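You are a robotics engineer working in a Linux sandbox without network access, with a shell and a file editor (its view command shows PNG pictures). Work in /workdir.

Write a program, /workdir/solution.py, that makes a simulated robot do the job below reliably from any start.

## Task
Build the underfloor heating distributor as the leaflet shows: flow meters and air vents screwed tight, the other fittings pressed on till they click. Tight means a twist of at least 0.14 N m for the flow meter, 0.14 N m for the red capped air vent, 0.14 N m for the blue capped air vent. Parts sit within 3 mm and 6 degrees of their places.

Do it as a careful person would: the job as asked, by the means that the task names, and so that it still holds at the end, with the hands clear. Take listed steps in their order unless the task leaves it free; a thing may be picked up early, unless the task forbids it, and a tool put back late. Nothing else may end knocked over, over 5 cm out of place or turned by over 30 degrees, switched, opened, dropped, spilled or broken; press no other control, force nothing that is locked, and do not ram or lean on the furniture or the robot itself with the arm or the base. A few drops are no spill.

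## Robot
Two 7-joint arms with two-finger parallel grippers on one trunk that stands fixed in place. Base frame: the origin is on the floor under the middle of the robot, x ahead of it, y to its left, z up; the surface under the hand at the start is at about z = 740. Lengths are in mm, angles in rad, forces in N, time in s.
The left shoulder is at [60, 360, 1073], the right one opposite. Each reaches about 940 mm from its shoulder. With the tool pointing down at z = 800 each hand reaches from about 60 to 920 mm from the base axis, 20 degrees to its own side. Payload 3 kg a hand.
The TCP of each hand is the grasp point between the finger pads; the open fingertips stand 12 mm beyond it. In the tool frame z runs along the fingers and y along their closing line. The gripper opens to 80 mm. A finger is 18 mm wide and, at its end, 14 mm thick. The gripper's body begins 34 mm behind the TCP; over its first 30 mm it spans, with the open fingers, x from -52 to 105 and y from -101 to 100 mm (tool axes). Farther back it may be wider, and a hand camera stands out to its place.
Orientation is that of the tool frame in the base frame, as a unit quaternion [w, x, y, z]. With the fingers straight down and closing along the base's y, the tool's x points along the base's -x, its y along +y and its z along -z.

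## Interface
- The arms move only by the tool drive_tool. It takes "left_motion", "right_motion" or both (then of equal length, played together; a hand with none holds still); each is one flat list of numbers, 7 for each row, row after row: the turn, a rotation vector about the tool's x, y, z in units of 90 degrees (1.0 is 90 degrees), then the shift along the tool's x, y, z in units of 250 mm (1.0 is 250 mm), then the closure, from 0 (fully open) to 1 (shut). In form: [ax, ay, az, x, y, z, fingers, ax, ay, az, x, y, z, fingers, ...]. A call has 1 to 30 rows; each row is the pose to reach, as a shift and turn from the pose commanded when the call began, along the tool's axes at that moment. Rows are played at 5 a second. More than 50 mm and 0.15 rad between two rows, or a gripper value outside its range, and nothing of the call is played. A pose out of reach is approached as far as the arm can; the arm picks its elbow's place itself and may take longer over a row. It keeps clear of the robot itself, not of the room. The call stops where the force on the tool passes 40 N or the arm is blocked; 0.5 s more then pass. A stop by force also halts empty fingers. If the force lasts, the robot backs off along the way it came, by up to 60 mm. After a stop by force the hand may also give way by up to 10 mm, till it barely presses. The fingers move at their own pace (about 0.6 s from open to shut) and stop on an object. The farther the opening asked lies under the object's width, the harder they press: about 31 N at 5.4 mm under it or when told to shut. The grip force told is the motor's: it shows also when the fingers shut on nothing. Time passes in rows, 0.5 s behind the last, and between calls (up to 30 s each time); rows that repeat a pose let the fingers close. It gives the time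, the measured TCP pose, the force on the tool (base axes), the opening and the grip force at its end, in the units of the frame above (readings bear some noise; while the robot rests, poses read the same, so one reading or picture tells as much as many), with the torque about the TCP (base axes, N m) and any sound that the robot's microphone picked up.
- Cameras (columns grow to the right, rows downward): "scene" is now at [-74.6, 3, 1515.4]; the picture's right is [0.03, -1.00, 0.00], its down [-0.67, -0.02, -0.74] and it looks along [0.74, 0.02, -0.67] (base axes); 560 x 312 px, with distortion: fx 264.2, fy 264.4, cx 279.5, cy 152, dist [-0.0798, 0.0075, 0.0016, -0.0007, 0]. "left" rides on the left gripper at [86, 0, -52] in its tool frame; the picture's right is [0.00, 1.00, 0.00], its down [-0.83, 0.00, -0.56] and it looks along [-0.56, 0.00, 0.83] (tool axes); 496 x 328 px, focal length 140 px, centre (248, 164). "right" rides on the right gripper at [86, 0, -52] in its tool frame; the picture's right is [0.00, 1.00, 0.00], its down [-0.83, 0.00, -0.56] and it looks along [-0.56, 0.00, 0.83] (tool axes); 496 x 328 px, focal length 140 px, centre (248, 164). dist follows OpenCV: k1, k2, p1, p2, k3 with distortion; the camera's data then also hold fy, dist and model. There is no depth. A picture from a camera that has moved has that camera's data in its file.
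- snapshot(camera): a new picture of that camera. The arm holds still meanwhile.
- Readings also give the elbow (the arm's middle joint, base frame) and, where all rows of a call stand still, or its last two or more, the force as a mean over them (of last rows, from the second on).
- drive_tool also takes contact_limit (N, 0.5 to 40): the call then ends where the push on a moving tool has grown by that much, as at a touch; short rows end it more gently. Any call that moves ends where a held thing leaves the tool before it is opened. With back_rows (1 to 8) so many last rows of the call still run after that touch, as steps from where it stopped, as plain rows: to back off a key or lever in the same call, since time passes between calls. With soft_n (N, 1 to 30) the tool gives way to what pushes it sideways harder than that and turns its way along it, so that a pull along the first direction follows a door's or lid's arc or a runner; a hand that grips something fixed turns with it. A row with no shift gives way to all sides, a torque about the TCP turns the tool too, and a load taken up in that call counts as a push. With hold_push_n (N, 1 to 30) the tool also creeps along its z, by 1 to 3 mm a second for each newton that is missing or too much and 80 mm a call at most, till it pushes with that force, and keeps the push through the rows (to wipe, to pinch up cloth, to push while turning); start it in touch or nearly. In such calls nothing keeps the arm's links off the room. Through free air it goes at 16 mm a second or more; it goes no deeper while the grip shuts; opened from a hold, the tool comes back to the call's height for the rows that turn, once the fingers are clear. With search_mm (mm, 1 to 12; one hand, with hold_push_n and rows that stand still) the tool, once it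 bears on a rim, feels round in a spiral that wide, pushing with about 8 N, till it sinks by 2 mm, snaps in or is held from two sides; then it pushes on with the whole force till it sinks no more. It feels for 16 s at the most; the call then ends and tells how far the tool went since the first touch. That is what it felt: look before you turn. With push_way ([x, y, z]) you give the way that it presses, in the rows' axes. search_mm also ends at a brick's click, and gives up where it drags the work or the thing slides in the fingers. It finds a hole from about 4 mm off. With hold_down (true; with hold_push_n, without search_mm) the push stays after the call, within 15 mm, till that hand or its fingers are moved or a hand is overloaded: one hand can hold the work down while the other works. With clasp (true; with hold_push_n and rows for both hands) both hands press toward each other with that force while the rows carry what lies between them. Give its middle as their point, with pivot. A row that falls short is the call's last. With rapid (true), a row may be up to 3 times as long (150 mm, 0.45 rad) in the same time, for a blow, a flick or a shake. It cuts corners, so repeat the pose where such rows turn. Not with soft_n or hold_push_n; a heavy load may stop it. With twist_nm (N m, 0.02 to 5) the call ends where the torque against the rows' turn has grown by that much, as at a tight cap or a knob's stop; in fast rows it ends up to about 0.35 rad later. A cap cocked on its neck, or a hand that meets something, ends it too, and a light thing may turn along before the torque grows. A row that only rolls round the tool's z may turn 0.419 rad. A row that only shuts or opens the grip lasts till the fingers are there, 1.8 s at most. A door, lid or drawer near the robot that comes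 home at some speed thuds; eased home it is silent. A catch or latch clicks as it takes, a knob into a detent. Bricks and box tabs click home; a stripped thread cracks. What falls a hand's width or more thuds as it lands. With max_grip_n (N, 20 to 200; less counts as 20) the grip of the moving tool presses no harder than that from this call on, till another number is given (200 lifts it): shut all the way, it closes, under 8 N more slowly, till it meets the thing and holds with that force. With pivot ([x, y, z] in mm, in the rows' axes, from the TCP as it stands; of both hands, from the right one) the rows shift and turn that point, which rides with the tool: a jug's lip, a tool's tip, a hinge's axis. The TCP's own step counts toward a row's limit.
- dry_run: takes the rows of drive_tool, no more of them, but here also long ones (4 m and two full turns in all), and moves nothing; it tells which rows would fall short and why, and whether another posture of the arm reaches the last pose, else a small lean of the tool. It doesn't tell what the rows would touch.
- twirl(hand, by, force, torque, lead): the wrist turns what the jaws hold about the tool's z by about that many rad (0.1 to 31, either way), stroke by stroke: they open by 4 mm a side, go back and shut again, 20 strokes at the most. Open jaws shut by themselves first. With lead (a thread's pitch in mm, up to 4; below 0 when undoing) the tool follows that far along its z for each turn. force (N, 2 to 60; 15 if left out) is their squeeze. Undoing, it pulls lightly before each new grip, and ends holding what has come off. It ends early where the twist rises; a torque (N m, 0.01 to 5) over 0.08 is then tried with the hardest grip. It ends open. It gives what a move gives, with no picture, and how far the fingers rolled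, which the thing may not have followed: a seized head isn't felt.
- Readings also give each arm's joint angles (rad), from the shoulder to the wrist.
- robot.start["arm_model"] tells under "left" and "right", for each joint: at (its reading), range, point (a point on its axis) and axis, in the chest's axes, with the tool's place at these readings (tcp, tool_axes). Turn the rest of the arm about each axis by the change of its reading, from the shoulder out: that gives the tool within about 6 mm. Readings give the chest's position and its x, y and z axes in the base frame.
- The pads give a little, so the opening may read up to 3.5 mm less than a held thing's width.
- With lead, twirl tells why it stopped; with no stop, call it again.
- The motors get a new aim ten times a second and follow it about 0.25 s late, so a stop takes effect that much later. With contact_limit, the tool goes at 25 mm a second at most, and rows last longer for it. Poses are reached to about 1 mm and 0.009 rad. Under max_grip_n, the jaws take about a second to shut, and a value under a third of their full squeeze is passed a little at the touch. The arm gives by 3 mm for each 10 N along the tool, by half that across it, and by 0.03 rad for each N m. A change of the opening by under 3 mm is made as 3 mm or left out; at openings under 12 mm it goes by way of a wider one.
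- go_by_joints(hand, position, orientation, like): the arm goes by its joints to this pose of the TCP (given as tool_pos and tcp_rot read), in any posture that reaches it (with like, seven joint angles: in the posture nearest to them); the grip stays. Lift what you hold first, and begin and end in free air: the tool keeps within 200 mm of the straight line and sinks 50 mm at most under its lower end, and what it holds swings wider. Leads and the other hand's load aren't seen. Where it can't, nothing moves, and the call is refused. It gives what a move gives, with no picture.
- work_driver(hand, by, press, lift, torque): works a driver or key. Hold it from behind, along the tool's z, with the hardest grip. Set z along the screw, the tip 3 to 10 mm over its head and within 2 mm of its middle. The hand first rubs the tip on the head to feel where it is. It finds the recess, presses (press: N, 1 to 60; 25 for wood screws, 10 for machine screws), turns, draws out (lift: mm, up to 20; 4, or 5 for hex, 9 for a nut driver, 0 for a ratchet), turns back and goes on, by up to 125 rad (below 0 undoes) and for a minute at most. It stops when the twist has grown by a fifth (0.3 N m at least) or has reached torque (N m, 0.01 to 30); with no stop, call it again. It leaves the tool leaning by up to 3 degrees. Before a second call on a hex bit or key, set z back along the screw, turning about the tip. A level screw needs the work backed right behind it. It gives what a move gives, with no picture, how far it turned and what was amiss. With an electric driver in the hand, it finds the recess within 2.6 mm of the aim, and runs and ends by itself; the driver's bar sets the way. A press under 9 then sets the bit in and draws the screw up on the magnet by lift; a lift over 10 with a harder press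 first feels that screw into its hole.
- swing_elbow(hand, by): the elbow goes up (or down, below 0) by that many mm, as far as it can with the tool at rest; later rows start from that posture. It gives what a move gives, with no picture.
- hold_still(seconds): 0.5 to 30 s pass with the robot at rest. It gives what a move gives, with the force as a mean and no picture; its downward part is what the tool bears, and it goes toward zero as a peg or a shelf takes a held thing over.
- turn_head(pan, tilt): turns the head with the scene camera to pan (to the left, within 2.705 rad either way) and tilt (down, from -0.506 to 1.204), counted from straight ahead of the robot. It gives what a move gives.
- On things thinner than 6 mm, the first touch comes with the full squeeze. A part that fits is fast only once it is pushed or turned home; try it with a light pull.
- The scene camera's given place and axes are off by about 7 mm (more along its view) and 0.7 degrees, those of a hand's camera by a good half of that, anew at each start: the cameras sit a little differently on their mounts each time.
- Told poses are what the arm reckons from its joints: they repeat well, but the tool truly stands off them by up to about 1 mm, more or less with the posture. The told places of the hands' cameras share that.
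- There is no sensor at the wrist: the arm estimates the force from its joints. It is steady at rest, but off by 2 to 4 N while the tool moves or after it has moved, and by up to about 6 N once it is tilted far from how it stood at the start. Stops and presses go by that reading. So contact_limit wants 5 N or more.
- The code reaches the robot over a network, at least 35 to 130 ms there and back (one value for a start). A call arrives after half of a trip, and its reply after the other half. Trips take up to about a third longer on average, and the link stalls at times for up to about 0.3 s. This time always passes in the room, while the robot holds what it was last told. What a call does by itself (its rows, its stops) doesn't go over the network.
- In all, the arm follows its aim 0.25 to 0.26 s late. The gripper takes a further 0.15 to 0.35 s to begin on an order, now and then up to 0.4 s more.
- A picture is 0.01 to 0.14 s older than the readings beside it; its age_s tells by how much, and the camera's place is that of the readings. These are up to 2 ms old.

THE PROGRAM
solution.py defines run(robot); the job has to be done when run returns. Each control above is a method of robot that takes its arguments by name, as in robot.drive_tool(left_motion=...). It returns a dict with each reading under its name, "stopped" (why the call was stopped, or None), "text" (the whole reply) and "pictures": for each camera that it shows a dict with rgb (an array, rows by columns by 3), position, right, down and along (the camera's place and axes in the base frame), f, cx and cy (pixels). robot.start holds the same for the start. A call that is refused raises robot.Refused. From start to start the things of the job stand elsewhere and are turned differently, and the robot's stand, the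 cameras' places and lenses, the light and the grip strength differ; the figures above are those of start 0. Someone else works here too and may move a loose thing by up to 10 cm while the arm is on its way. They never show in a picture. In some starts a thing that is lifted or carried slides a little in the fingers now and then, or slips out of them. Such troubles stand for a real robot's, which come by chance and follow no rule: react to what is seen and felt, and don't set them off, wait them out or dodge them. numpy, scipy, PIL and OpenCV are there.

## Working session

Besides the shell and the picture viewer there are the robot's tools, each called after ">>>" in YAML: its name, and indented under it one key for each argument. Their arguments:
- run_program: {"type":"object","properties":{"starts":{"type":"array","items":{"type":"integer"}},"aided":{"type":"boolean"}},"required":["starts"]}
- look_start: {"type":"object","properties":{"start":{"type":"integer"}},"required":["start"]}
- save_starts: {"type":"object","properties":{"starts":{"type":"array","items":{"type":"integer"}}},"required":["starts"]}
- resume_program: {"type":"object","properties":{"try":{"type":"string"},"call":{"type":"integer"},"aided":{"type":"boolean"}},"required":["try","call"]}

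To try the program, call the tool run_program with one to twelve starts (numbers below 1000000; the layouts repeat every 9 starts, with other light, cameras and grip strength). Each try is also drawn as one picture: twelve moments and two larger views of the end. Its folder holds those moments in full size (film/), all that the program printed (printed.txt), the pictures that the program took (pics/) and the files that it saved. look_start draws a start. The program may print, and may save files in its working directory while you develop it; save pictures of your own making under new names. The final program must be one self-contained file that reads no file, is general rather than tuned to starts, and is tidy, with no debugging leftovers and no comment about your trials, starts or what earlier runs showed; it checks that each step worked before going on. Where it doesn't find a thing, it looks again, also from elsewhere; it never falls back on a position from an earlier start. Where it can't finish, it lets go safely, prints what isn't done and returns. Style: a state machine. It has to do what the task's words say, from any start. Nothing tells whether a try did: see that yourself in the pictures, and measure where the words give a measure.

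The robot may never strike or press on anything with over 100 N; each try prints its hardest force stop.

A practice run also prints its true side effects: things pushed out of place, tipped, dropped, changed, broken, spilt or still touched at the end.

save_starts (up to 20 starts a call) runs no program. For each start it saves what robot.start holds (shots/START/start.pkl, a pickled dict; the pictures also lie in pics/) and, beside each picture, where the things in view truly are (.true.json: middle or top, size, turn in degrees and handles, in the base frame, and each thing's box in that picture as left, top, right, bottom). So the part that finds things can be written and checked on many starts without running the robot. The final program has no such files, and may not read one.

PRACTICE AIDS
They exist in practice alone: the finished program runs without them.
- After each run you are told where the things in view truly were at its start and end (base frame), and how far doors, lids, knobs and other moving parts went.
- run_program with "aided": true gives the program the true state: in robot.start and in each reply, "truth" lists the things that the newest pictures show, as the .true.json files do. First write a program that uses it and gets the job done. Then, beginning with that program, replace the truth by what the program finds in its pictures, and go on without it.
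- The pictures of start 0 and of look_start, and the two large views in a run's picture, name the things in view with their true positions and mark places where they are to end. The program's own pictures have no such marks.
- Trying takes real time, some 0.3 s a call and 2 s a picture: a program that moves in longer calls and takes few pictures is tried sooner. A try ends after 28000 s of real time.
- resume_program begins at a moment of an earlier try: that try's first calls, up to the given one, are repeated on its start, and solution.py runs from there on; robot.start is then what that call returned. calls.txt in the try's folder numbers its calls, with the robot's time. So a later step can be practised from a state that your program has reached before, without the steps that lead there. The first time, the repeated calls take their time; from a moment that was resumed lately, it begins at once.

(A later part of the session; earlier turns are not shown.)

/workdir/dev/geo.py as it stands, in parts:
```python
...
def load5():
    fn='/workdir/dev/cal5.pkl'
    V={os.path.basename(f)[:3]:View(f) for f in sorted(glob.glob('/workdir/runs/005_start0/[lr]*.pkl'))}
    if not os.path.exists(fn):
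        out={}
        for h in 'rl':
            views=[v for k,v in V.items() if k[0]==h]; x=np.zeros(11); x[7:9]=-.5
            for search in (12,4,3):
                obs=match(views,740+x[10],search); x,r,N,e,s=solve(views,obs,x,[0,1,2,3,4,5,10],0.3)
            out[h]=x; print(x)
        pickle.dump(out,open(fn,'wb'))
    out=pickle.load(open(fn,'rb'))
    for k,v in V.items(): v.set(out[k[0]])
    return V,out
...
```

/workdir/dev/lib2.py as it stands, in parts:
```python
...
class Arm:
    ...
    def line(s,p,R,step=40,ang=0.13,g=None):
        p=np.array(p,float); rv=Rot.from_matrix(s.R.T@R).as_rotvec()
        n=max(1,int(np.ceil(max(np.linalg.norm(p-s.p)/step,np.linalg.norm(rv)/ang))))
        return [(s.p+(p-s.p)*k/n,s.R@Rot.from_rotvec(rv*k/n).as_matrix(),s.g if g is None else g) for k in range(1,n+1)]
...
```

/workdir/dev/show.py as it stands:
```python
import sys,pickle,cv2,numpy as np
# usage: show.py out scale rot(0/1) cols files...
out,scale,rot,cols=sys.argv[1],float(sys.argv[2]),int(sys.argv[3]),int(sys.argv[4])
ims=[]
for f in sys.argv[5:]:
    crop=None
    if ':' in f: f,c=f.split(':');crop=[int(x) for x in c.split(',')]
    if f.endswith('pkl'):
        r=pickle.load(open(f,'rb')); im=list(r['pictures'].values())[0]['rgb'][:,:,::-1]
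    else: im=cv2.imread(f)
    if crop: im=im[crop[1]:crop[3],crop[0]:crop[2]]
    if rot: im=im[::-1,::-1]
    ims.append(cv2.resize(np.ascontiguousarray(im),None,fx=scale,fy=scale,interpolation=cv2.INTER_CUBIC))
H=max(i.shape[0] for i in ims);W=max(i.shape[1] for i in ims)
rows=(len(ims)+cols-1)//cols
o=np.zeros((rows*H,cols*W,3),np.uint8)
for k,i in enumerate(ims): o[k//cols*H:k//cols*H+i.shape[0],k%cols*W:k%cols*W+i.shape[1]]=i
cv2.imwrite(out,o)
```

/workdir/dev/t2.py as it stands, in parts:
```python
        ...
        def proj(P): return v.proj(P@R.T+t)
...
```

>>> run_program:
  starts: [8,9,10]
  aided: true

```text
start 8: the program ran to its end; ended at 211 s after 151 calls; force stops 2, the hardest at 57 N; side effects: none; picture: runs/024_start8/film.png
truly, at the start (base frame, mm): red banded manifold bar middle [930.0, 259.0, 778.0], turned -90.0 degrees; blue banded manifold bar middle [930.0, -266.0, 778.0], turned -90.0 degrees; bar clamp middle [569.0, 225.0, 747.0], turned -102.0 degrees; bar clamp middle [817.0, 460.0, 747.0], turned -93.0 degrees; bar clamp middle [568.0, -323.0, 747.0], turned -70.0 degrees; bar clamp middle [653.0, -423.0, 747.0], turned -96.0 degrees; flow meter middle [818.0, 161.0, 769.0], turned -94.0 degrees; flow meter middle [835.0, 232.0, 769.0], turned -86.0 degrees; flow meter middle [847.0, 401.0, 769.0], turned -98.0 degrees; valve actuator middle [787.0, -183.0, 765.0], turned -91.0 degrees; valve actuator middle [815.0, -255.0, 765.0], turned -72.0 degrees; valve actuator middle [837.0, -432.0, 765.0], turned -69.0 degrees; red capped air vent middle [734.0, 199.0, 764.0], turned -97.0 degrees; blue capped air vent middle [693.0, -243.0, 764.0], turned -90.0 degrees; red dial thermometer middle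 [853.0, 289.0, 751.0], turned -61.0 degrees; blue dial thermometer middle [772.0, -330.0, 751.0], turned -102.0 degrees
truly, at the end (base frame, mm): red banded manifold bar middle [797.0, 35.0, 845.0], turned -126.0 degrees; blue banded manifold bar middle [680.0, -28.0, 805.0], turned -57.0 degrees; bar clamp middle [569.0, 225.0, 747.0], turned -102.0 degrees; bar clamp middle [817.0, 460.0, 747.0], turned -93.0 degrees; bar clamp middle [568.0, -323.0, 747.0], turned -70.0 degrees; bar clamp middle [653.0, -423.0, 747.0], turned -96.0 degrees; flow meter middle [520.0, 156.0, 769.0], turned -93.0 degrees; flow meter middle [521.0, 227.0, 769.0], turned -86.0 degrees; flow meter middle [847.0, 401.0, 769.0], turned -98.0 degrees; valve actuator middle [787.0, -183.0, 765.0], turned -91.0 degrees; valve actuator middle [520.0, -204.0, 765.0], turned -72.0 degrees; valve actuator middle [837.0, -432.0, 765.0], turned -69.0 degrees; red capped air vent middle [520.0, 367.0, 764.0], turned -97.0 degrees; blue capped air vent middle [693.0, -243.0, 764.0], turned -90.0 degrees; red dial thermometer middle [521.0, 295.0, 751.0], turned -60.0 degrees; blue dial thermometer middle [772.0, -330.0, 751.0], turned -102.0 degrees
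7.1 [805.4   3.2 885.5] 32.0 ['left hand out of reach, approached as far as the arm can: row 5 (row 5: joint 7 at its end (1 is at the shoulder); short']
   near o 32.0 rel [ 2.6 -4.2 -1.5] tilt 6 yaw -56.0 [0.1, 0.7, -7.9]
  ! 89.1 [803.8   4.6 882.5] 32.0 ['left hand out of reach, approached as far as the arm can: row 7 (row 7: the arm is stretched; short by 2.0 mm and 0.157 ']
   near o 32.0 rel [-0.8 -4.6 -1.5] tilt 6 yaw -98.0 [-1.0, 1.6, -7.9]
   peck 0 0 [  0.2  -1.  -19.6] [-0.8, 1.5, -5.9]
   peck 1.2 0 [  1.5   1.3 -18.8] [-1.4, 0.5, -5.5]
   peck -1.2 0 [ -1.2   1.6 -20. ] [-1.9, 0.5, -6.2]
   peck 0 1.5 [  0.    1.2 -19.5] [-1.0, 0.4, -5.6]
   peck 0 -1.5 [ -0.4  -1.1 -19.3] [0.5, -0.3, -4.6]
   peck 1.2 1.5 [  0.6   2.  -19.2] [-1.4, -0.2, -5.0]
   peck -1.2 1.5 [ -1.    0.7 -19.4] [-3.3, 1.0, -5.2]
   peck 1.2 -1.5 [  1.2  -1.2 -19.3] [-0.4, -0.7, -4.0]
   peck -1.2 -1.5 [ -1.   -2.  -19.2] [0.1, -0.9, -6.5]
   seated o 52.2 rel [-4.7 -3.9 -6.5] tilt 21 yaw -99.0 [-2.9, -0.3, -2.7]
[798.0, -1.0, 857.0] -23.5
blue banded (28, 16)
clear 2
   hover o 60.0 rel [ 34.7   3.  -68.1] tilt 0 yaw -90.0 [1.6, -0.7, 0.0]
   rocked 0 o 32.0 rel [ 3.1 -2.8 -5. ] tilt 28 yaw -89.0 [1.1, -1.8, 5.2]
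   lifted o 32.0 rel [ 3.1 -2.8 -4.9] tilt 28 yaw -90.0 [-0.1, -2.3, -9.0]
   level o 36.4 rel [ 0.4 -0.3 -5.4] tilt 2 yaw -106.0 [11.7, -1.9, -7.9]
   above o 32.0 rel [ 0.  -5.4 -2.3] tilt 4 yaw -86.0 [1.9, -3.4, -5.7]
  ! 182.9 [693.2  -4.1 841.9] 52.8 ['stopped in row 12 (right hand): the force on the tool passed its limit at 44 N (the readings are from after the stop); t']
   near o 52.8 rel [  4.8 -12.9  -3.9] tilt 11 yaw -60.0 [-6.9, -10.2, -3.3]
  ! 185.2 [682.2 -12.2 840.3] 51.4 ['stopped in row 4 (right hand): the force on the tool passed its limit at 57 N (the readings are from after the stop); th']
   near o 51.4 rel [  6.8 -12.8  -5.3] tilt 13 yaw -54.0 [-10.5, -14.1, -3.1]
   peck 0 0 [-1.8 -2.8 -9.1] [-8.7, -8.5, -1.8]
   peck 1.2 0 [-1.2 -3.4 -9.4] [-8.1, -9.2, -1.7]
   peck -1.2 0 [ -2.7  -4.  -10.3] [-7.9, -9.5, -3.1]
   peck 0 1.5 [ -1.6  -2.1 -10.2] [-7.9, -7.1, -1.4]
   peck 0 -1.5 [ -3.1  -3.9 -11.4] [-9.2, -9.0, -3.7]
   peck 1.2 1.5 [ -1.2  -1.2 -10.7] [-10.6, -8.6, -2.7]
   peck -1.2 1.5 [ -2.9  -2.3 -11.4] [-9.2, -8.2, -5.3]
   peck 1.2 -1.5 [ -2.3  -3.  -11.1] [-8.7, -7.3, -0.7]
   peck -1.2 -1.5 [ -3.4  -4.3 -12.1] [-9.2, -6.6, -3.1]
   seated o 51.8 rel [ -0.1 -13.6 -25.2] tilt 35 yaw -57.0 [0.8, -2.9, 2.2]
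[680.0, -28.0, 805.0] -23.5

start 9: the program ran to its end; ended at 144 s after 99 calls; force stops 2, the hardest at 54 N; side effects: none; picture: runs/024_start9/film.png
truly, at the start (base frame, mm): red banded manifold bar middle [930.0, 258.0, 778.0], turned -90.0 degrees; blue banded manifold bar middle [930.0, -267.0, 778.0], turned -90.0 degrees; bar clamp middle [566.0, 288.0, 747.0], turned -123.0 degrees; bar clamp middle [606.0, 342.0, 747.0], turned -94.0 degrees; bar clamp middle [598.0, -376.0, 747.0], turned -52.0 degrees; bar clamp middle [744.0, -388.0, 747.0], turned -95.0 degrees; flow meter middle [729.0, 214.0, 769.0], turned -76.0 degrees; flow meter middle [835.0, 234.0, 769.0], turned -120.0 degrees; flow meter middle [856.0, 337.0, 769.0], turned -126.0 degrees; valve actuator middle [847.0, -238.0, 765.0], turned -81.0 degrees; valve actuator middle [746.0, -205.0, 765.0], turned -112.0 degrees; valve actuator middle [857.0, -348.0, 765.0], turned -60.0 degrees; red capped air vent middle [764.0, 160.0, 764.0], turned -65.0 degrees; blue capped air vent middle [833.0, -167.0, 764.0], turned -117.0 degrees; red dial thermometer middle [730.0, 291.0, 751.0], turned -97.0 degrees; blue dial thermometer middle [734.0, -290.0, 751.0], turned -63.0 degrees
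truly, at the end (base frame, mm): red banded manifold bar middle [939.0, 257.0, 778.0], turned -89.0 degrees; blue banded manifold bar middle [685.0, -29.0, 803.0], turned -52.0 degrees; bar clamp middle [566.0, 288.0, 747.0], turned -123.0 degrees; bar clamp middle [606.0, 342.0, 747.0], turned -94.0 degrees; bar clamp middle [598.0, -376.0, 747.0], turned -52.0 degrees; bar clamp middle [744.0, -388.0, 747.0], turned -95.0 degrees; flow meter middle [729.0, 214.0, 769.0], turned -76.0 degrees; flow meter middle [519.0, 156.0, 769.0], turned -119.0 degrees; flow meter middle [856.0, 337.0, 769.0], turned -126.0 degrees; valve actuator middle [520.0, -205.0, 765.0], turned -80.0 degrees; valve actuator middle [520.0, -275.0, 765.0], turned -111.0 degrees; valve actuator middle [857.0, -348.0, 765.0], turned -60.0 degrees; red capped air vent middle [764.0, 160.0, 764.0], turned -65.0 degrees; blue capped air vent middle [833.0, -167.0, 764.0], turned -117.0 degrees; red dial thermometer middle [730.0, 291.0, 751.0], turned -97.0 degrees; blue dial thermometer middle [734.0, -290.0, 751.0], turned -63.0 degrees
red banded (30, 22)
clear 1
   hover o 60.3 rel [ 36.  -15.5 -67.2] tilt 0 yaw -90.0 [1.2, -3.1, 1.3]
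  ! 43.3 [928.9 261.4 785.9] 31.8 ['stopped in row 6 (left hand): the held thing left the tool; the commanded pose is now the measured one']
   rocked 0 o 31.8 rel [ 1.1 -3.4 -1.9] tilt 30 yaw -91.0 [3.3, -0.6, 2.3]
  ! 45.2 [918.3 261.8 836. ] 0.0 ['stopped in row 5 (left hand): the held thing left the tool; the commanded pose is now the measured one']
   lifted o 0.0 rel [ 20.7  -4.8 -58. ] tilt 0 yaw -89.0 [1.6, 0.1, 2.2]
BAR LOST
blue banded (28, 10)
clear 2
   hover o 59.9 rel [ 34.8  -6.  -70. ] tilt 0 yaw -90.0 [-0.5, -0.1, -0.2]
   rocked 0 o 31.8 rel [ 3.  -3.4 -5.2] tilt 28 yaw -89.0 [-3.1, 1.4, 5.7]
   lifted o 31.8 rel [ 3.  -3.5 -5.3] tilt 28 yaw -90.0 [-0.3, 0.7, -8.0]
   level o 37.0 rel [-0.2 -1.1 -6.6] tilt 3 yaw -106.0 [8.7, 2.0, -7.9]
   above o 31.8 rel [ 0.1  1.3 -8.9] tilt 5 yaw -87.0 [0.9, 0.8, -8.2]
  ! 112.1 [691.2 -11.9 845.5] 54.0 ['stopped in row 12 (right hand): the force on the tool passed its limit at 54 N (the readings are from after the stop); t']
   near o 54.0 rel [  4.8 -14.1 -13.5] tilt 8 yaw -57.0 [-8.5, -6.8, -2.6]
  ! 114.1 [682.1 -17.9 841.9] 52.9 ['stopped in row 4 (right hand): the force on the tool passed its limit at 52 N (the readings are from after the stop); th']
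   near o 52.9 rel [  6.9 -14.1 -13.9] tilt 10 yaw -53.0 [-12.0, -9.3, -4.1]
   peck 0 0 [-2.5 -0.9 -8.2] [-7.2, -5.6, -4.0]
   peck 1.2 0 [ -1.4   0.3 -12.9] [-9.3, -5.3, -4.2]
   peck -1.2 0 [ -3.5  -1.1 -14.7] [-8.6, -4.1, -4.4]
   peck 0 1.5 [ -2.8  -0.1 -16.2] [-8.1, -5.8, -5.3]
   peck 0 -1.5 [ -2.3  -1.3 -15.6] [-8.7, -5.2, -5.7]
   peck 1.2 1.5 [ -1.    0.9 -19.6] [-7.6, -5.4, -5.5]
   peck -1.2 1.5 [ -1.4   0.8 -21.4] [-6.8, -5.8, -5.4]
   peck 1.2 -1.5 [ -1.2  -0.6 -20.1] [-8.9, -5.3, -5.3]
   peck -1.2 -1.5 [ -3.4  -1.8 -20.3] [-9.5, -6.7, -4.3]
   seated o 52.2 rel [  4.1 -11.5 -19.7] tilt 21 yaw -52.0 [0.7, 0.8, 0.6]
[685.0, -29.0, 803.0] -24.5

start 10: the program ran to its end; ended at 165 s after 123 calls; force stops 4, the hardest at 48 N; side effects: none; picture: runs/024_start10/film.png
truly, at the start (base frame, mm): red banded manifold bar middle [930.0, 258.0, 778.0], turned -90.0 degrees; blue banded manifold bar middle [930.0, -267.0, 778.0], turned -90.0 degrees; bar clamp middle [681.0, 322.0, 747.0], turned -118.0 degrees; bar clamp middle [687.0, 383.0, 747.0], turned -119.0 degrees; bar clamp middle [598.0, -257.0, 747.0], turned -86.0 degrees; bar clamp middle [596.0, -377.0, 747.0], turned -115.0 degrees; flow meter middle [724.0, 259.0, 769.0], turned -112.0 degrees; flow meter middle [860.0, 299.0, 769.0], turned -88.0 degrees; flow meter middle [841.0, 362.0, 769.0], turned -109.0 degrees; valve actuator middle [754.0, -202.0, 765.0], turned -108.0 degrees; valve actuator middle [839.0, -314.0, 765.0], turned -112.0 degrees; valve actuator middle [843.0, -381.0, 765.0], turned -66.0 degrees; red capped air vent middle [841.0, 179.0, 764.0], turned -54.0 degrees; blue capped air vent middle [676.0, -242.0, 764.0], turned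 -112.0 degrees; red dial thermometer middle [759.0, 330.0, 751.0], turned -90.0 degrees; blue dial thermometer middle [664.0, -300.0, 751.0], turned -83.0 degrees
truly, at the end (base frame, mm): red banded manifold bar middle [792.0, 0.0, 842.0], turned -108.0 degrees; blue banded manifold bar middle [680.0, -71.0, 828.0], turned -44.0 degrees; bar clamp middle [681.0, 322.0, 747.0], turned -118.0 degrees; bar clamp middle [687.0, 383.0, 747.0], turned -119.0 degrees; bar clamp middle [598.0, -257.0, 747.0], turned -86.0 degrees; bar clamp middle [596.0, -377.0, 747.0], turned -115.0 degrees; flow meter middle [724.0, 259.0, 769.0], turned -112.0 degrees; flow meter middle [521.0, 154.0, 769.0], turned -88.0 degrees; flow meter middle [841.0, 362.0, 769.0], turned -109.0 degrees; valve actuator middle [754.0, -203.0, 765.0], turned -108.0 degrees; valve actuator middle [523.0, -276.0, 765.0], turned -112.0 degrees; valve actuator middle [843.0, -381.0, 765.0], turned -66.0 degrees; red capped air vent middle [841.0, 179.0, 764.0], turned -54.0 degrees; blue capped air vent middle [676.0, -242.0, 764.0], turned -112.0 degrees; red dial thermometer middle [759.0, 330.0, 751.0], turned -90.0 degrees; blue dial thermometer middle [664.0, -300.0, 751.0], turned -83.0 degrees
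as far as the arm can: row 7 (row 7: the arm is stretched; short by 2.0 mm and 0.157 ']
   near o 32.0 rel [-0.5 -4.1 -2. ] tilt 0 yaw -98.0 [1.1, 2.0, -7.6]
   peck 0 0 [  0.2  -1.6 -19.9] [2.0, 1.8, -6.8]
   peck 1.2 0 [  1.3   1.5 -19.8] [0.1, 2.0, -7.3]
   peck -1.2 0 [ -0.2  -0.2 -19.7] [3.1, 0.8, -6.6]
   peck 0 1.5 [  0.4   1.3 -19.7] [0.1, 0.7, -3.2]
   peck 0 -1.5 [ -0.6  -1.6 -19.7] [1.8, 1.4, -6.1]
   peck 1.2 1.5 [  1.5   1.1 -19.7] [-0.5, 1.1, -5.0]
   peck -1.2 1.5 [ -0.7   2.7 -19.7] [1.7, 0.6, -5.7]
   peck 1.2 -1.5 [  0.   -2.2 -19.7] [0.3, 1.0, -7.0]
   peck -1.2 -1.5 [ -1.2  -1.3 -19.8] [0.1, 1.3, -6.9]
   seated o 52.4 rel [-4.1 -3.5 -5.3] tilt 22 yaw -99.0 [-1.3, 3.2, -2.4]
[798.0, -2.0, 857.0] -24.5
blue banded (28, 10)
clear 2
  ! 94.2 [ 754.3 -202.   789.8] 44.7 ['stopped in row 1 (right hand): the force on the tool passed its limit at 40 N (the readings are from after the stop); th']
LOST valve actuator
   hover o 60.1 rel [ 34.7  -5.1 -67.2] tilt 0 yaw -90.0 [-1.9, 0.9, -2.9]
   rocked 0 o 32.0 rel [ 1.2 -2.7 -3. ] tilt 28 yaw -90.0 [-2.3, 0.1, 1.9]
   lifted o 32.0 rel [ 0.8 -2.4 -3.1] tilt 28 yaw -90.0 [-1.2, 1.6, -7.9]
   level o 37.6 rel [-0.6  1.  -3.5] tilt 2 yaw -107.0 [9.5, -1.3, -7.6]
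  ! 136.2 [ 748.4 -124.1  884.1] 32.0 ['stopped in row 8 (right hand): the force on the tool passed its limit at 46 N (the readings are from after the stop); th']
   above o 32.0 rel [ 0.6 -7.9 -4.1] tilt 10 yaw -90.0 [-0.4, 1.2, -7.6]
  ! 138.8 [734.1 -74.1 876.4] 32.1 ['stopped in row 10 (right hand): the force on the tool passed its limit at 48 N (the readings are from after the stop); t']
   near o 32.1 rel [ 12.9 -11.9  -4.4] tilt 18 yaw -43.0 [-4.6, -4.0, -0.6]
  ! 140.0 [730.4 -62.1 874.9] 32.0 ['stopped in row 4 (right hand): the force on the tool passed its limit at 40 N (the readings are from after the stop); th']
   near o 32.0 rel [ 15.6 -10.9  -1.9] tilt 25 yaw -34.0 [-4.6, 2.4, -3.7]
   peck 0 0 [0.2 0.4 0.1] [-3.5, 2.6, -3.1]
   peck 1.2 0 [ 0.   0.5 -0.1] [-4.9, 0.8, -2.8]
   peck -1.2 0 [-0.4  0.7 -0.7] [-1.1, 1.7, -4.0]
   peck 0 1.5 [-0.1  0.8 -0.8] [-2.1, 2.3, -2.0]
   peck 0 -1.5 [-0.1  0.3 -0.6] [-1.7, 1.8, -1.1]
   peck 1.2 1.5 [ 0.1  0.2 -0.2] [-3.3, 2.0, -1.0]
   peck -1.2 1.5 [-0.2  0.2 -0.5] [-0.7, 1.5, -2.3]
   peck 1.2 -1.5 [ 0.1  0.1 -0.3] [-3.6, 0.7, -1.6]
   peck -1.2 -1.5 [-0.1 -0.7 -0.6] [-3.2, 1.6, -1.3]
   seated o 52.1 rel [ 12.1 -13.2  -6.3] tilt 27 yaw -28.0 [-0.4, 1.3, 1.8]
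[743.0, -76.0, 870.0] -24.5
```

```bash
cd /workdir && for d in runs/020_start1 runs/020_start2 runs/022_start{3,5,8,9,10}; do echo == $d; grep -B1 -E "^LOST" $d/printed.txt | cut -c1-190 | grep -v '^--'; done; head -12 runs/024_start8/printed.txt | cut -c1-150;  head -12 runs/024_start10/printed.txt | cut -c1-150
```

```text
== runs/020_start1
== runs/020_start2
== runs/022_start3
  ! 67.4 [789.  136.8 920.6] 0.0 ['stopped in row 7 (left hand): the held thing left the tool; the commanded pose is now the measured one']
LOST red banded manifold bar [930.0, 359.0, 778.0] towards [790.  136.5 920. ] [([808.0, 130.0, 844.0], 18)]
== runs/022_start5
  ! 283.2 [764.1 161.8 882.2] 0.0 ['heard: thud', 'stopped in row 3 (left hand): the held thing left the tool; the commanded pose is now the measured one']
LOST red capped air vent [770.0, 170.0, 764.0] towards [770. 170. 880.] [([739.0, 125.0, 764.0], 0)]
== runs/022_start8
  ! 65.4 [928.8 277.5 901.6] 0.0 ['stopped in row 2 (left hand): the held thing left the tool; the commanded pose is now the measured one']
LOST red banded manifold bar [930.0, 259.0, 778.0] towards [928. 277. 900.] [([1047.0, 261.0, 760.0], 90)]
  ! 95.7 [ 859.4 -190.   911.9] 0.0 ['stopped in row 4 (right hand): the held thing left the tool; the commanded pose is now the measured one']
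LOST blue banded manifold bar [930.0, -266.0, 778.0] towards [790.  -83.5 920. ] [([941.0, -256.0, 765.0], 98)]
== runs/022_start9
  ! 101.7 [790.7 -83.1 921.2] 0.0 ['stopped in row 7 (right hand): the held thing left the tool; the commanded pose is now the measured one']
LOST blue banded manifold bar [930.0, -267.0, 778.0] towards [790.  -84.5 920. ] [([806.0, -63.0, 844.0], 29)]
  ! 402.5 [ 733.7 -291.2  808.6] 0.0 ['stopped in row 2 (right hand): the held thing left the tool; the commanded pose is now the measured one']
LOST blue dial thermometer [734.0, -290.0, 751.0] towards [ 733.1 -290.9  808.2] [([721.0, -279.0, 755.0], 60)]
== runs/022_start10
  ! 72.6 [928.3 256.6 810.4] 0.0 ['stopped in row 4 (left hand): the held thing left the tool; the commanded pose is now the measured one']
LOST red banded manifold bar [930.0, 258.0, 778.0] towards [928.  257.3 809.8] [([1008.0, 260.0, 760.0], 90)]
red banded (30, 22)
clear 3
   hover o 60.0 rel [ 36.1 -15.2 -66.4] tilt 0 yaw -90.0 [-0.3, -1.8, -2.3]
  ! 78.1 [928.8 263.1 786.4] 32.0 ['stopped in row 6 (left hand): the held thing left the tool; the commanded pose is now the measured one']
   rocked 0 o 32.0 rel [ 1.2 -4.1 -2.4] tilt 30 yaw -91.0 [1.3, -0.5, -0.8]
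   lifted o 32.0 rel [ 0.8 -3.8 -1.2] tilt 30 yaw -93.0 [-1.0, 0.5, -7.1]
   level o 32.0 rel [ 0.3 -3.6 -2.1] tilt 5 yaw -90.0 [-0.4, -0.5, -8.7]
   above o 32.0 rel [ 0.1 -4.3 -2.6] tilt 5 yaw -90.0 [0.0, 0.5, -8.0]
  ! 87.1 [805.4   3.2 885.5] 32.0 ['left hand out of reach, approached as far as the arm can: row 5 (row 5: joint 7 at its end (1 is at the shoulder);
   near o 32.0 rel [ 2.6 -4.2 -1.5] tilt 6 yaw -56.0 [0.1, 0.7, -7.9]
  ! 89.1 [803.8   4.6 882.5] 32.0 ['left hand out of reach, approached as far as the arm can: row 7 (row 7: the arm is stretched; short by 2.0 mm and 
   near o 32.0 rel [-0.8 -4.6 -1.5] tilt 6 yaw -98.0 [-1.0, 1.6, -7.9]
red banded (30, 22)
clear 1
   hover o 60.1 rel [ 36.4 -15.7 -66.8] tilt 0 yaw -90.0 [0.0, 0.1, -1.1]
  ! 41.5 [928.3 261.1 785.6] 32.0 ['stopped in row 6 (left hand): the held thing left the tool; the commanded pose is now the measured one']
   rocked 0 o 32.0 rel [ 1.7 -4.1 -1.6] tilt 30 yaw -90.0 [2.5, -1.0, -0.1]
   lifted o 32.0 rel [ 1.2 -4.3 -1.4] tilt 30 yaw -90.0 [0.5, 1.1, -6.1]
   level o 32.0 rel [ 0.5 -4.3 -1.8] tilt 0 yaw -90.0 [1.3, 2.1, -6.3]
   above o 32.0 rel [ 1.  -4.3 -1.7] tilt 1 yaw -90.0 [1.8, 0.7, -5.6]
  ! 50.1 [804.9   1.4 883.7] 32.0 ['left hand out of reach, approached as far as the arm can: row 5 (row 5: joint 7 at its end (1 is at the shoulder);
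   near o 32.0 rel [ 3.1 -3.4 -1.7] tilt 0 yaw -56.0 [-0.1, 1.3, -6.7]
  ! 52.2 [803.5   3.1 882. ] 32.0 ['left hand out of reach, approached as far as the arm can: row 7 (row 7: the arm is stretched; short by 2.0 mm and 
   near o 32.0 rel [-0.5 -4.1 -2. ] tilt 0 yaw -98.0 [1.1, 2.0, -7.6]
```

```bash
cd /workdir && cut -c1-170 runs/020_start1/printed.txt | head -50; grep -hE "t[1-9]|\| -?[0-9]+ -?[0-9]+ -(1[5-9]|2)" runs/022_start*/printed.txt | cut -c1-120 | head -20
```

```text
17 things
80.2 l red banded manifold bar [ 1.8  1.7 -6.3] t0 o44.2 | [ 1.4  0.4 -6.7] t0 o44.2 | [ 1.4  0.8 -7.5] t0 o44.2
109.4 r blue banded manifold bar [ 1.9 -6.2 -6.6] t0 o44.2 | [ 2.4 -5.2 -6.7] t0 o44.2 | [ 2.2 -5.9 -6.6] t0 o44.2
135.4 l bar clamp [  1.2  -0.3 -10.1] t1 o19.0 | [ 0.9 -1.2 -9.8] t0 o19.0 | [  0.4   0.1 -11.1] t0 o19.0
162.7 l bar clamp [-0.2 -0.7 -9.4] t0 o19.0 | [ 0.1 -1.9 -9.1] t0 o19.0 | [ 0.8  0.  -9.8] t0 o19.0
189.5 r bar clamp [ -0.3   0.6 -10. ] t0 o19.0 | [ -0.2  -0.6 -10.3] t0 o19.0 | [  0.1  -1.4 -11.2] t0 o19.0
215.8 r bar clamp [  0.9  -0.2 -10.4] t0 o19.0 | [  0.8  -0.2 -10.6] t0 o19.0 | [  0.6  -0.6 -10.4] t0 o19.0
243.1 l flow meter [  0.4  -1.  -11.9] t0 o14.3 | [ -0.4  -0.6 -12. ] t0 o14.3 | [ -0.2  -0.4 -12.7] t0 o14.3
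  ! 263.7 [737.1  42.7 950.1] 0.0 ['heard: thud', 'stopped in row 8 (left hand): the held thing left the tool; the commanded pose is now the measured one']
272.4 l flow meter [  0.   -0.9 -10.5] t0 o14.3 | [ -13.1  217.3 -181.1] t0 o0.0 | [-17.5  61.7 -37.7] t0 o0.0
moved flow meter [860.0, 299.0, 769.0] [779.0, 262.0, 750.0] 96 [859.5 299.3 850.8]
301.3 l flow meter [ 0.7 -0.7 -9.7] t0 o14.3 | [ -0.1  -0.5 -10.7] t0 o14.3 | [  0.8   0.2 -10.6] t0 o14.3
326.8 r valve actuator [ 1.5  2.4 -9.4] t0 o38.4 | [  0.5   3.4 -10.2] t1 o38.4 | [  0.7   2.8 -10.7] t0 o38.4
  ! 344.4 [ 838.8 -314.2  948.2] 0.0 ['heard: thud', 'stopped in row 3 (right hand): the held thing left the tool; the commanded pose is now the measured one']
355.8 r valve actuator [ 1.1 -0.8 -9.6] t0 o38.1 | [  35.  -146.1 -185. ] t0 o0.0 | [  3.7 -66.7 -35.5] t0 o0.0
moved valve actuator [839.0, -314.0, 765.0] [847.0, -173.0, 759.0] 90 [ 838.2 -313.3  844.8]
  ! 381.4 [ 842.8 -382.2  802.2] 17.4 ['stopped in row 4 (right hand): the held thing left the tool; the commanded pose is now the measured one']
384.9 r valve actuator [  1.4   0.7 -10.1] t1 o38.1 | [ 0.9  0.  -9.7] t0 o38.1 | [  2.2   1.2 -36.2] t0 o17.4
414.5 l red capped air vent [ 1.5 -1.  -3. ] t1 o28.3 | [ 1.4 -1.1 -3.6] t0 o28.3 | [ 1.1 -0.8 -4.6] t0 o28.3
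  ! 431.1 [ 675.  -243.2  827.9] 10.1 ['stopped in row 4 (right hand): the held thing left the tool; the commanded pose is now the measured one']
  ! 438.0 [ 675.8 -243.4  804. ] 0.0 ['stopped in row 4 (right hand): the force on the tool passed its limit at 132 N (the readings are from after the stop); t']
440.7 r blue capped air vent [  1.    0.2 -63.9] t0 o10.1 | [ -43.6 -189.  -185.9] t0 o0.0 | [  1.2   0.4 -39. ] t1 o0.0
467.0 l red dial thermometer [ 0.4  0.9 -8.6] t0 o32.8 | [ 0.1  0.2 -8.3] t1 o32.8 | [ 0.   1.7 -8.2] t0 o32.8
494.5 r blue dial thermometer [ 0.7  0.4 -8.1] t1 o32.5 | [ 0.3  1.  -8.2] t1 o32.5 | [-0.2  0.1 -8.2] t0 o32.5
522.1 r red handwheel unseen | unseen | unseen
112 r blue banded ma 1 -6 -6 t0 | 2 -6 -7 t4 | 2 -6 -7 t4
157 l bar clamp 1 -0 -10 t1 | 2 -0 -10 t0 | 1 0 -10 t0
179 r bar clamp 0 0 -10 t1 | 0 1 -11 t0 | 0 0 -11 t0
229 l flow meter 0 0 -11 t1 | 0 -1 -21 t1 | 0 -1 -20 t1
256 l flow meter 0 0 -12 t0 | 1 -0 -12 t1 | 1 -0 -12 t0
330 r valve actuator 1 -1 -10 t1 | 1 -1 -11 t0 | 1 -1 -10 t0
357 r valve actuator 1 1 -11 t0 | 0 2 -11 t1 | 1 1 -11 t0
431 l red dial therm 2 1 -8 t1 | 2 0 -8 t0 | 2 1 -8 t0
455 r blue dial ther -0 1 -7 t0 | 0 1 -8 t1 | 0 1 -8 t0
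102 l bar clamp 0 0 -9 t0 | -0 -1 -9 t0 | 0 -0 -9 t1
147 r bar clamp 0 0 -10 t0 | 0 0 -12 t1 | -0 -0 -12 t0
170 r bar clamp 1 -0 -10 t1 | 0 -0 -10 t0 | 0 0 -11 t0
199 l flow meter -0 0 -13 t0 | -1 1 -13 t5 | -2 1 -14 t7
100 r blue banded ma 2 30 -7 t0 | 2 30 -6 t1 | 1 30 -6 t1
122 l bar clamp 0 0 -10 t1 | 1 0 -9 t1 | 0 -0 -9 t1
145 l bar clamp 0 0 -9 t1 | 0 0 -10 t0 | 1 0 -9 t1
212 l flow meter 0 -1 -11 t1 | -0 -0 -11 t0 | -0 -0 -11 t0
258 l flow meter 1 0 -11 t1 | 1 0 -12 t0 | 1 0 -11 t0
283 r valve actuator -0 0 -10 t0 | -0 0 -10 t0 | -0 0 -10 t1
310 r valve actuator 1 -0 -9 t1 | 0 0 -9 t1 | 1 1 -10 t0
```

```bash
cd /workdir && python dev/show.py v/a.png 0.8 1 5 runs/02[02]_start*/002_survey.pkl runs/02[02]_start*/013_survey.pkl && ls -d runs/02[02]_start*
```

```text
runs/020_start1
runs/020_start2
runs/022_start10
runs/022_start3
runs/022_start4
runs/022_start5
runs/022_start6
runs/022_start7
runs/022_start8
runs/022_start9
```

View /workdir/v/a.png

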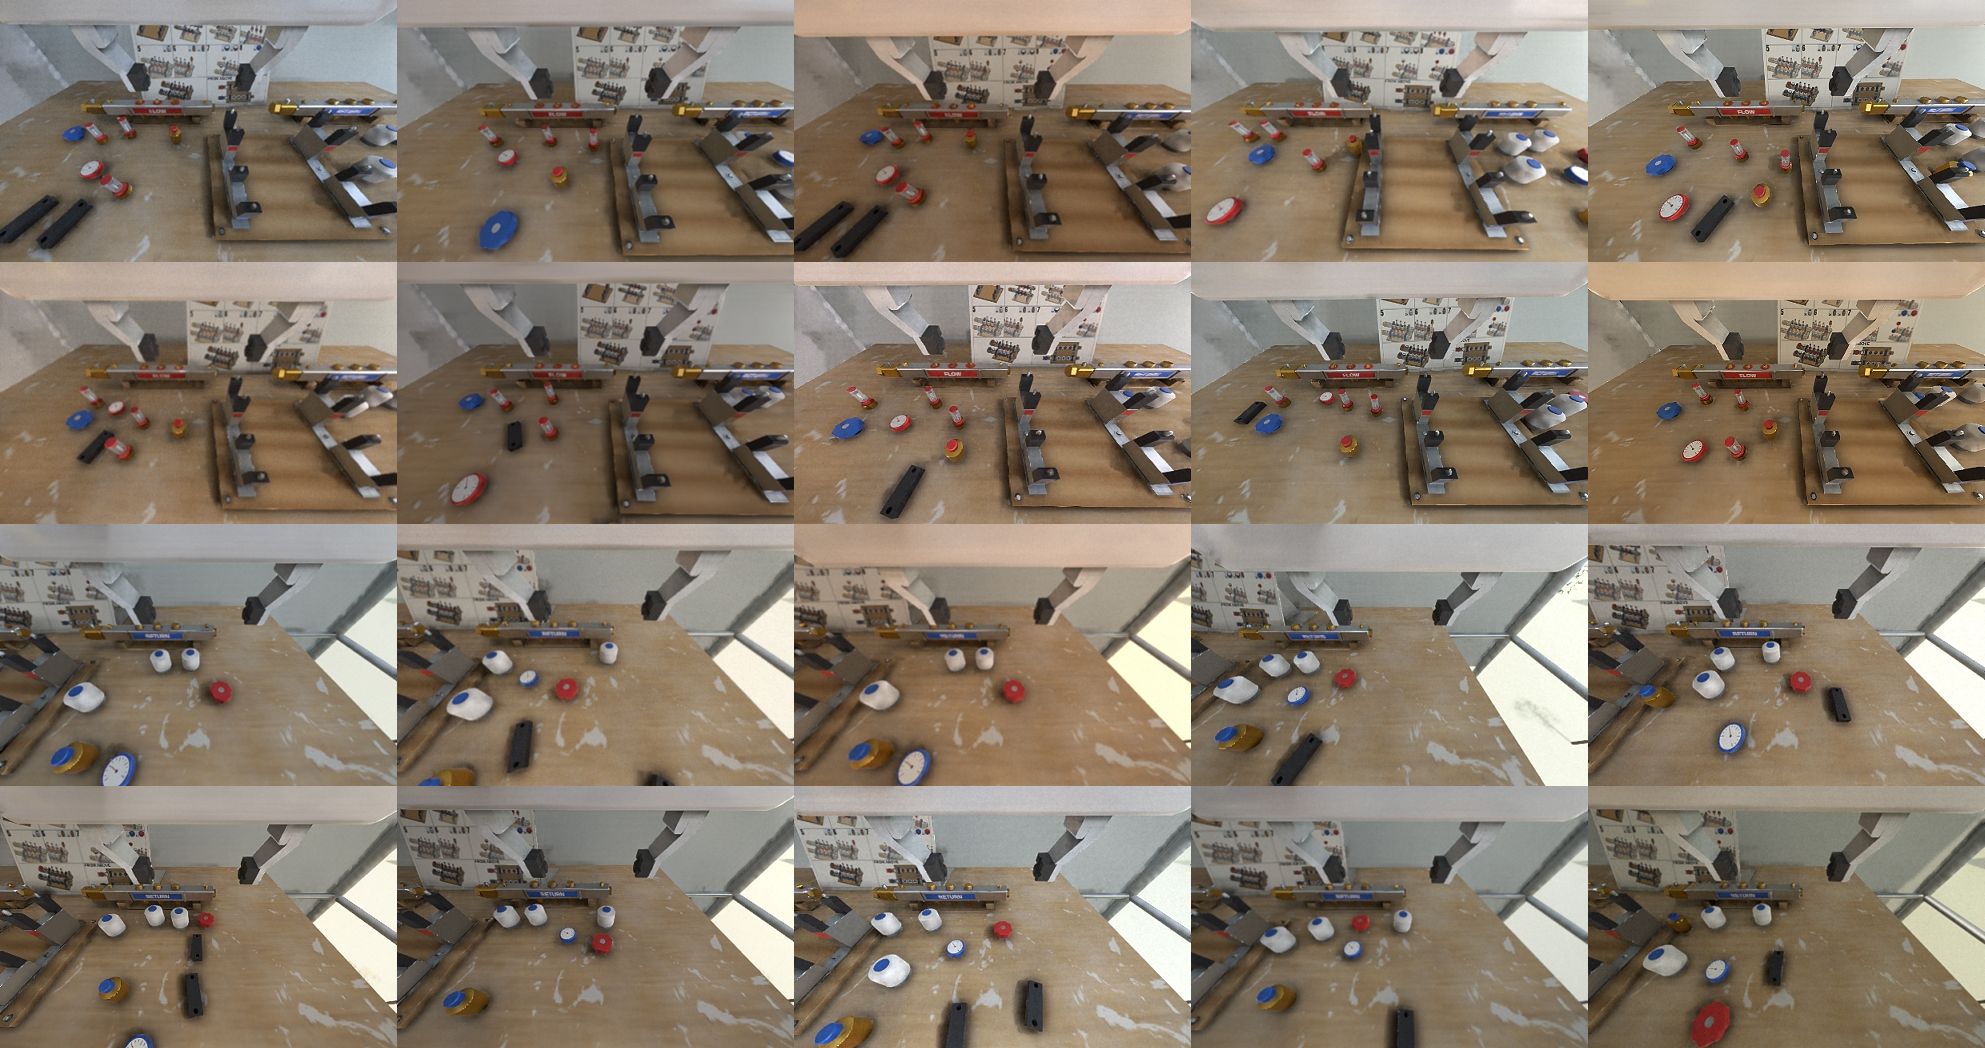

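```bash
cd /workdir && cat > dev/crop.py <<'EOF'
import sys,glob,pickle; sys.path.insert(0,'/workdir/dev')
from geo import *
V,_=load5()
T=[t for f in glob.glob('/workdir/shots/0/pics/*.true.json') for t in __import__('json').load(open(f))] if 0 else None
parts={'flow':(729,214,769),'vent':(764,160,764),'thermo':(730,291,751),'act':(746,-205,765),'wheel':(672,-310,751),'clamp':(744,-388,747)}
rows=[]
for n,c in parts.items():
    c=np.array(c,float); cand=[]
    for k,v in V.items():
        q=(c-v.p)@v.R; uv=v.proj(c)
        if q[2]>20 and 30<uv[0]<466 and 30<uv[1]<215:
            d=c-v.p; el=np.degrees(np.arcsin(-d[2]/np.linalg.norm(d))); cand.append((np.linalg.norm(d)*(1+el/45),k,el))
    cand.sort(); row=[]
    for _,k,el in cand[:3]:
        v=V[k]; d=flat=(c-v.p)*[1,1,0]; d/=np.linalg.norm(d); a=np.cross(d,[0,0,1])
        o=np.array([c[0],c[1],810.])-35*a
        i,j=np.meshgrid(np.arange(350)/5,np.arange(450)/5)
        uv=v.proj(o+i[...,None]*a+j[...,None]*np.array([0,0,-1.])).astype(np.float32)
        im=cv2.remap(np.ascontiguousarray(v.rgb[...,::-1]),uv[...,0],uv[...,1],cv2.INTER_CUBIC); im=(255*(im/255.)**.75).astype(np.uint8)
        for z in range(0,71,10): cv2.line(im,(0,(70-z)*5),(20,(70-z)*5),(0,255,0)); cv2.putText(im,str(z),(22,(70-z)*5+4),0,.4,(0,255,255))
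        for x in range(-30,31,10): cv2.line(im,((35+x)*5,440),((35+x)*5,450),(0,255,0))
        cv2.putText(im,'%s %s el%d'%(n,k,el),(100,15),0,.5,(0,255,255)); row.append(im)
    while len(row)<3: row.append(np.zeros((450,350,3),np.uint8))
    rows.append(np.hstack(row))
cv2.imwrite('/workdir/v/a.png',np.vstack([np.hstack(rows[i:i+2]) for i in (0,2,4)]))
EOF
cd dev && python crop.py
```

```text
(no output)
```

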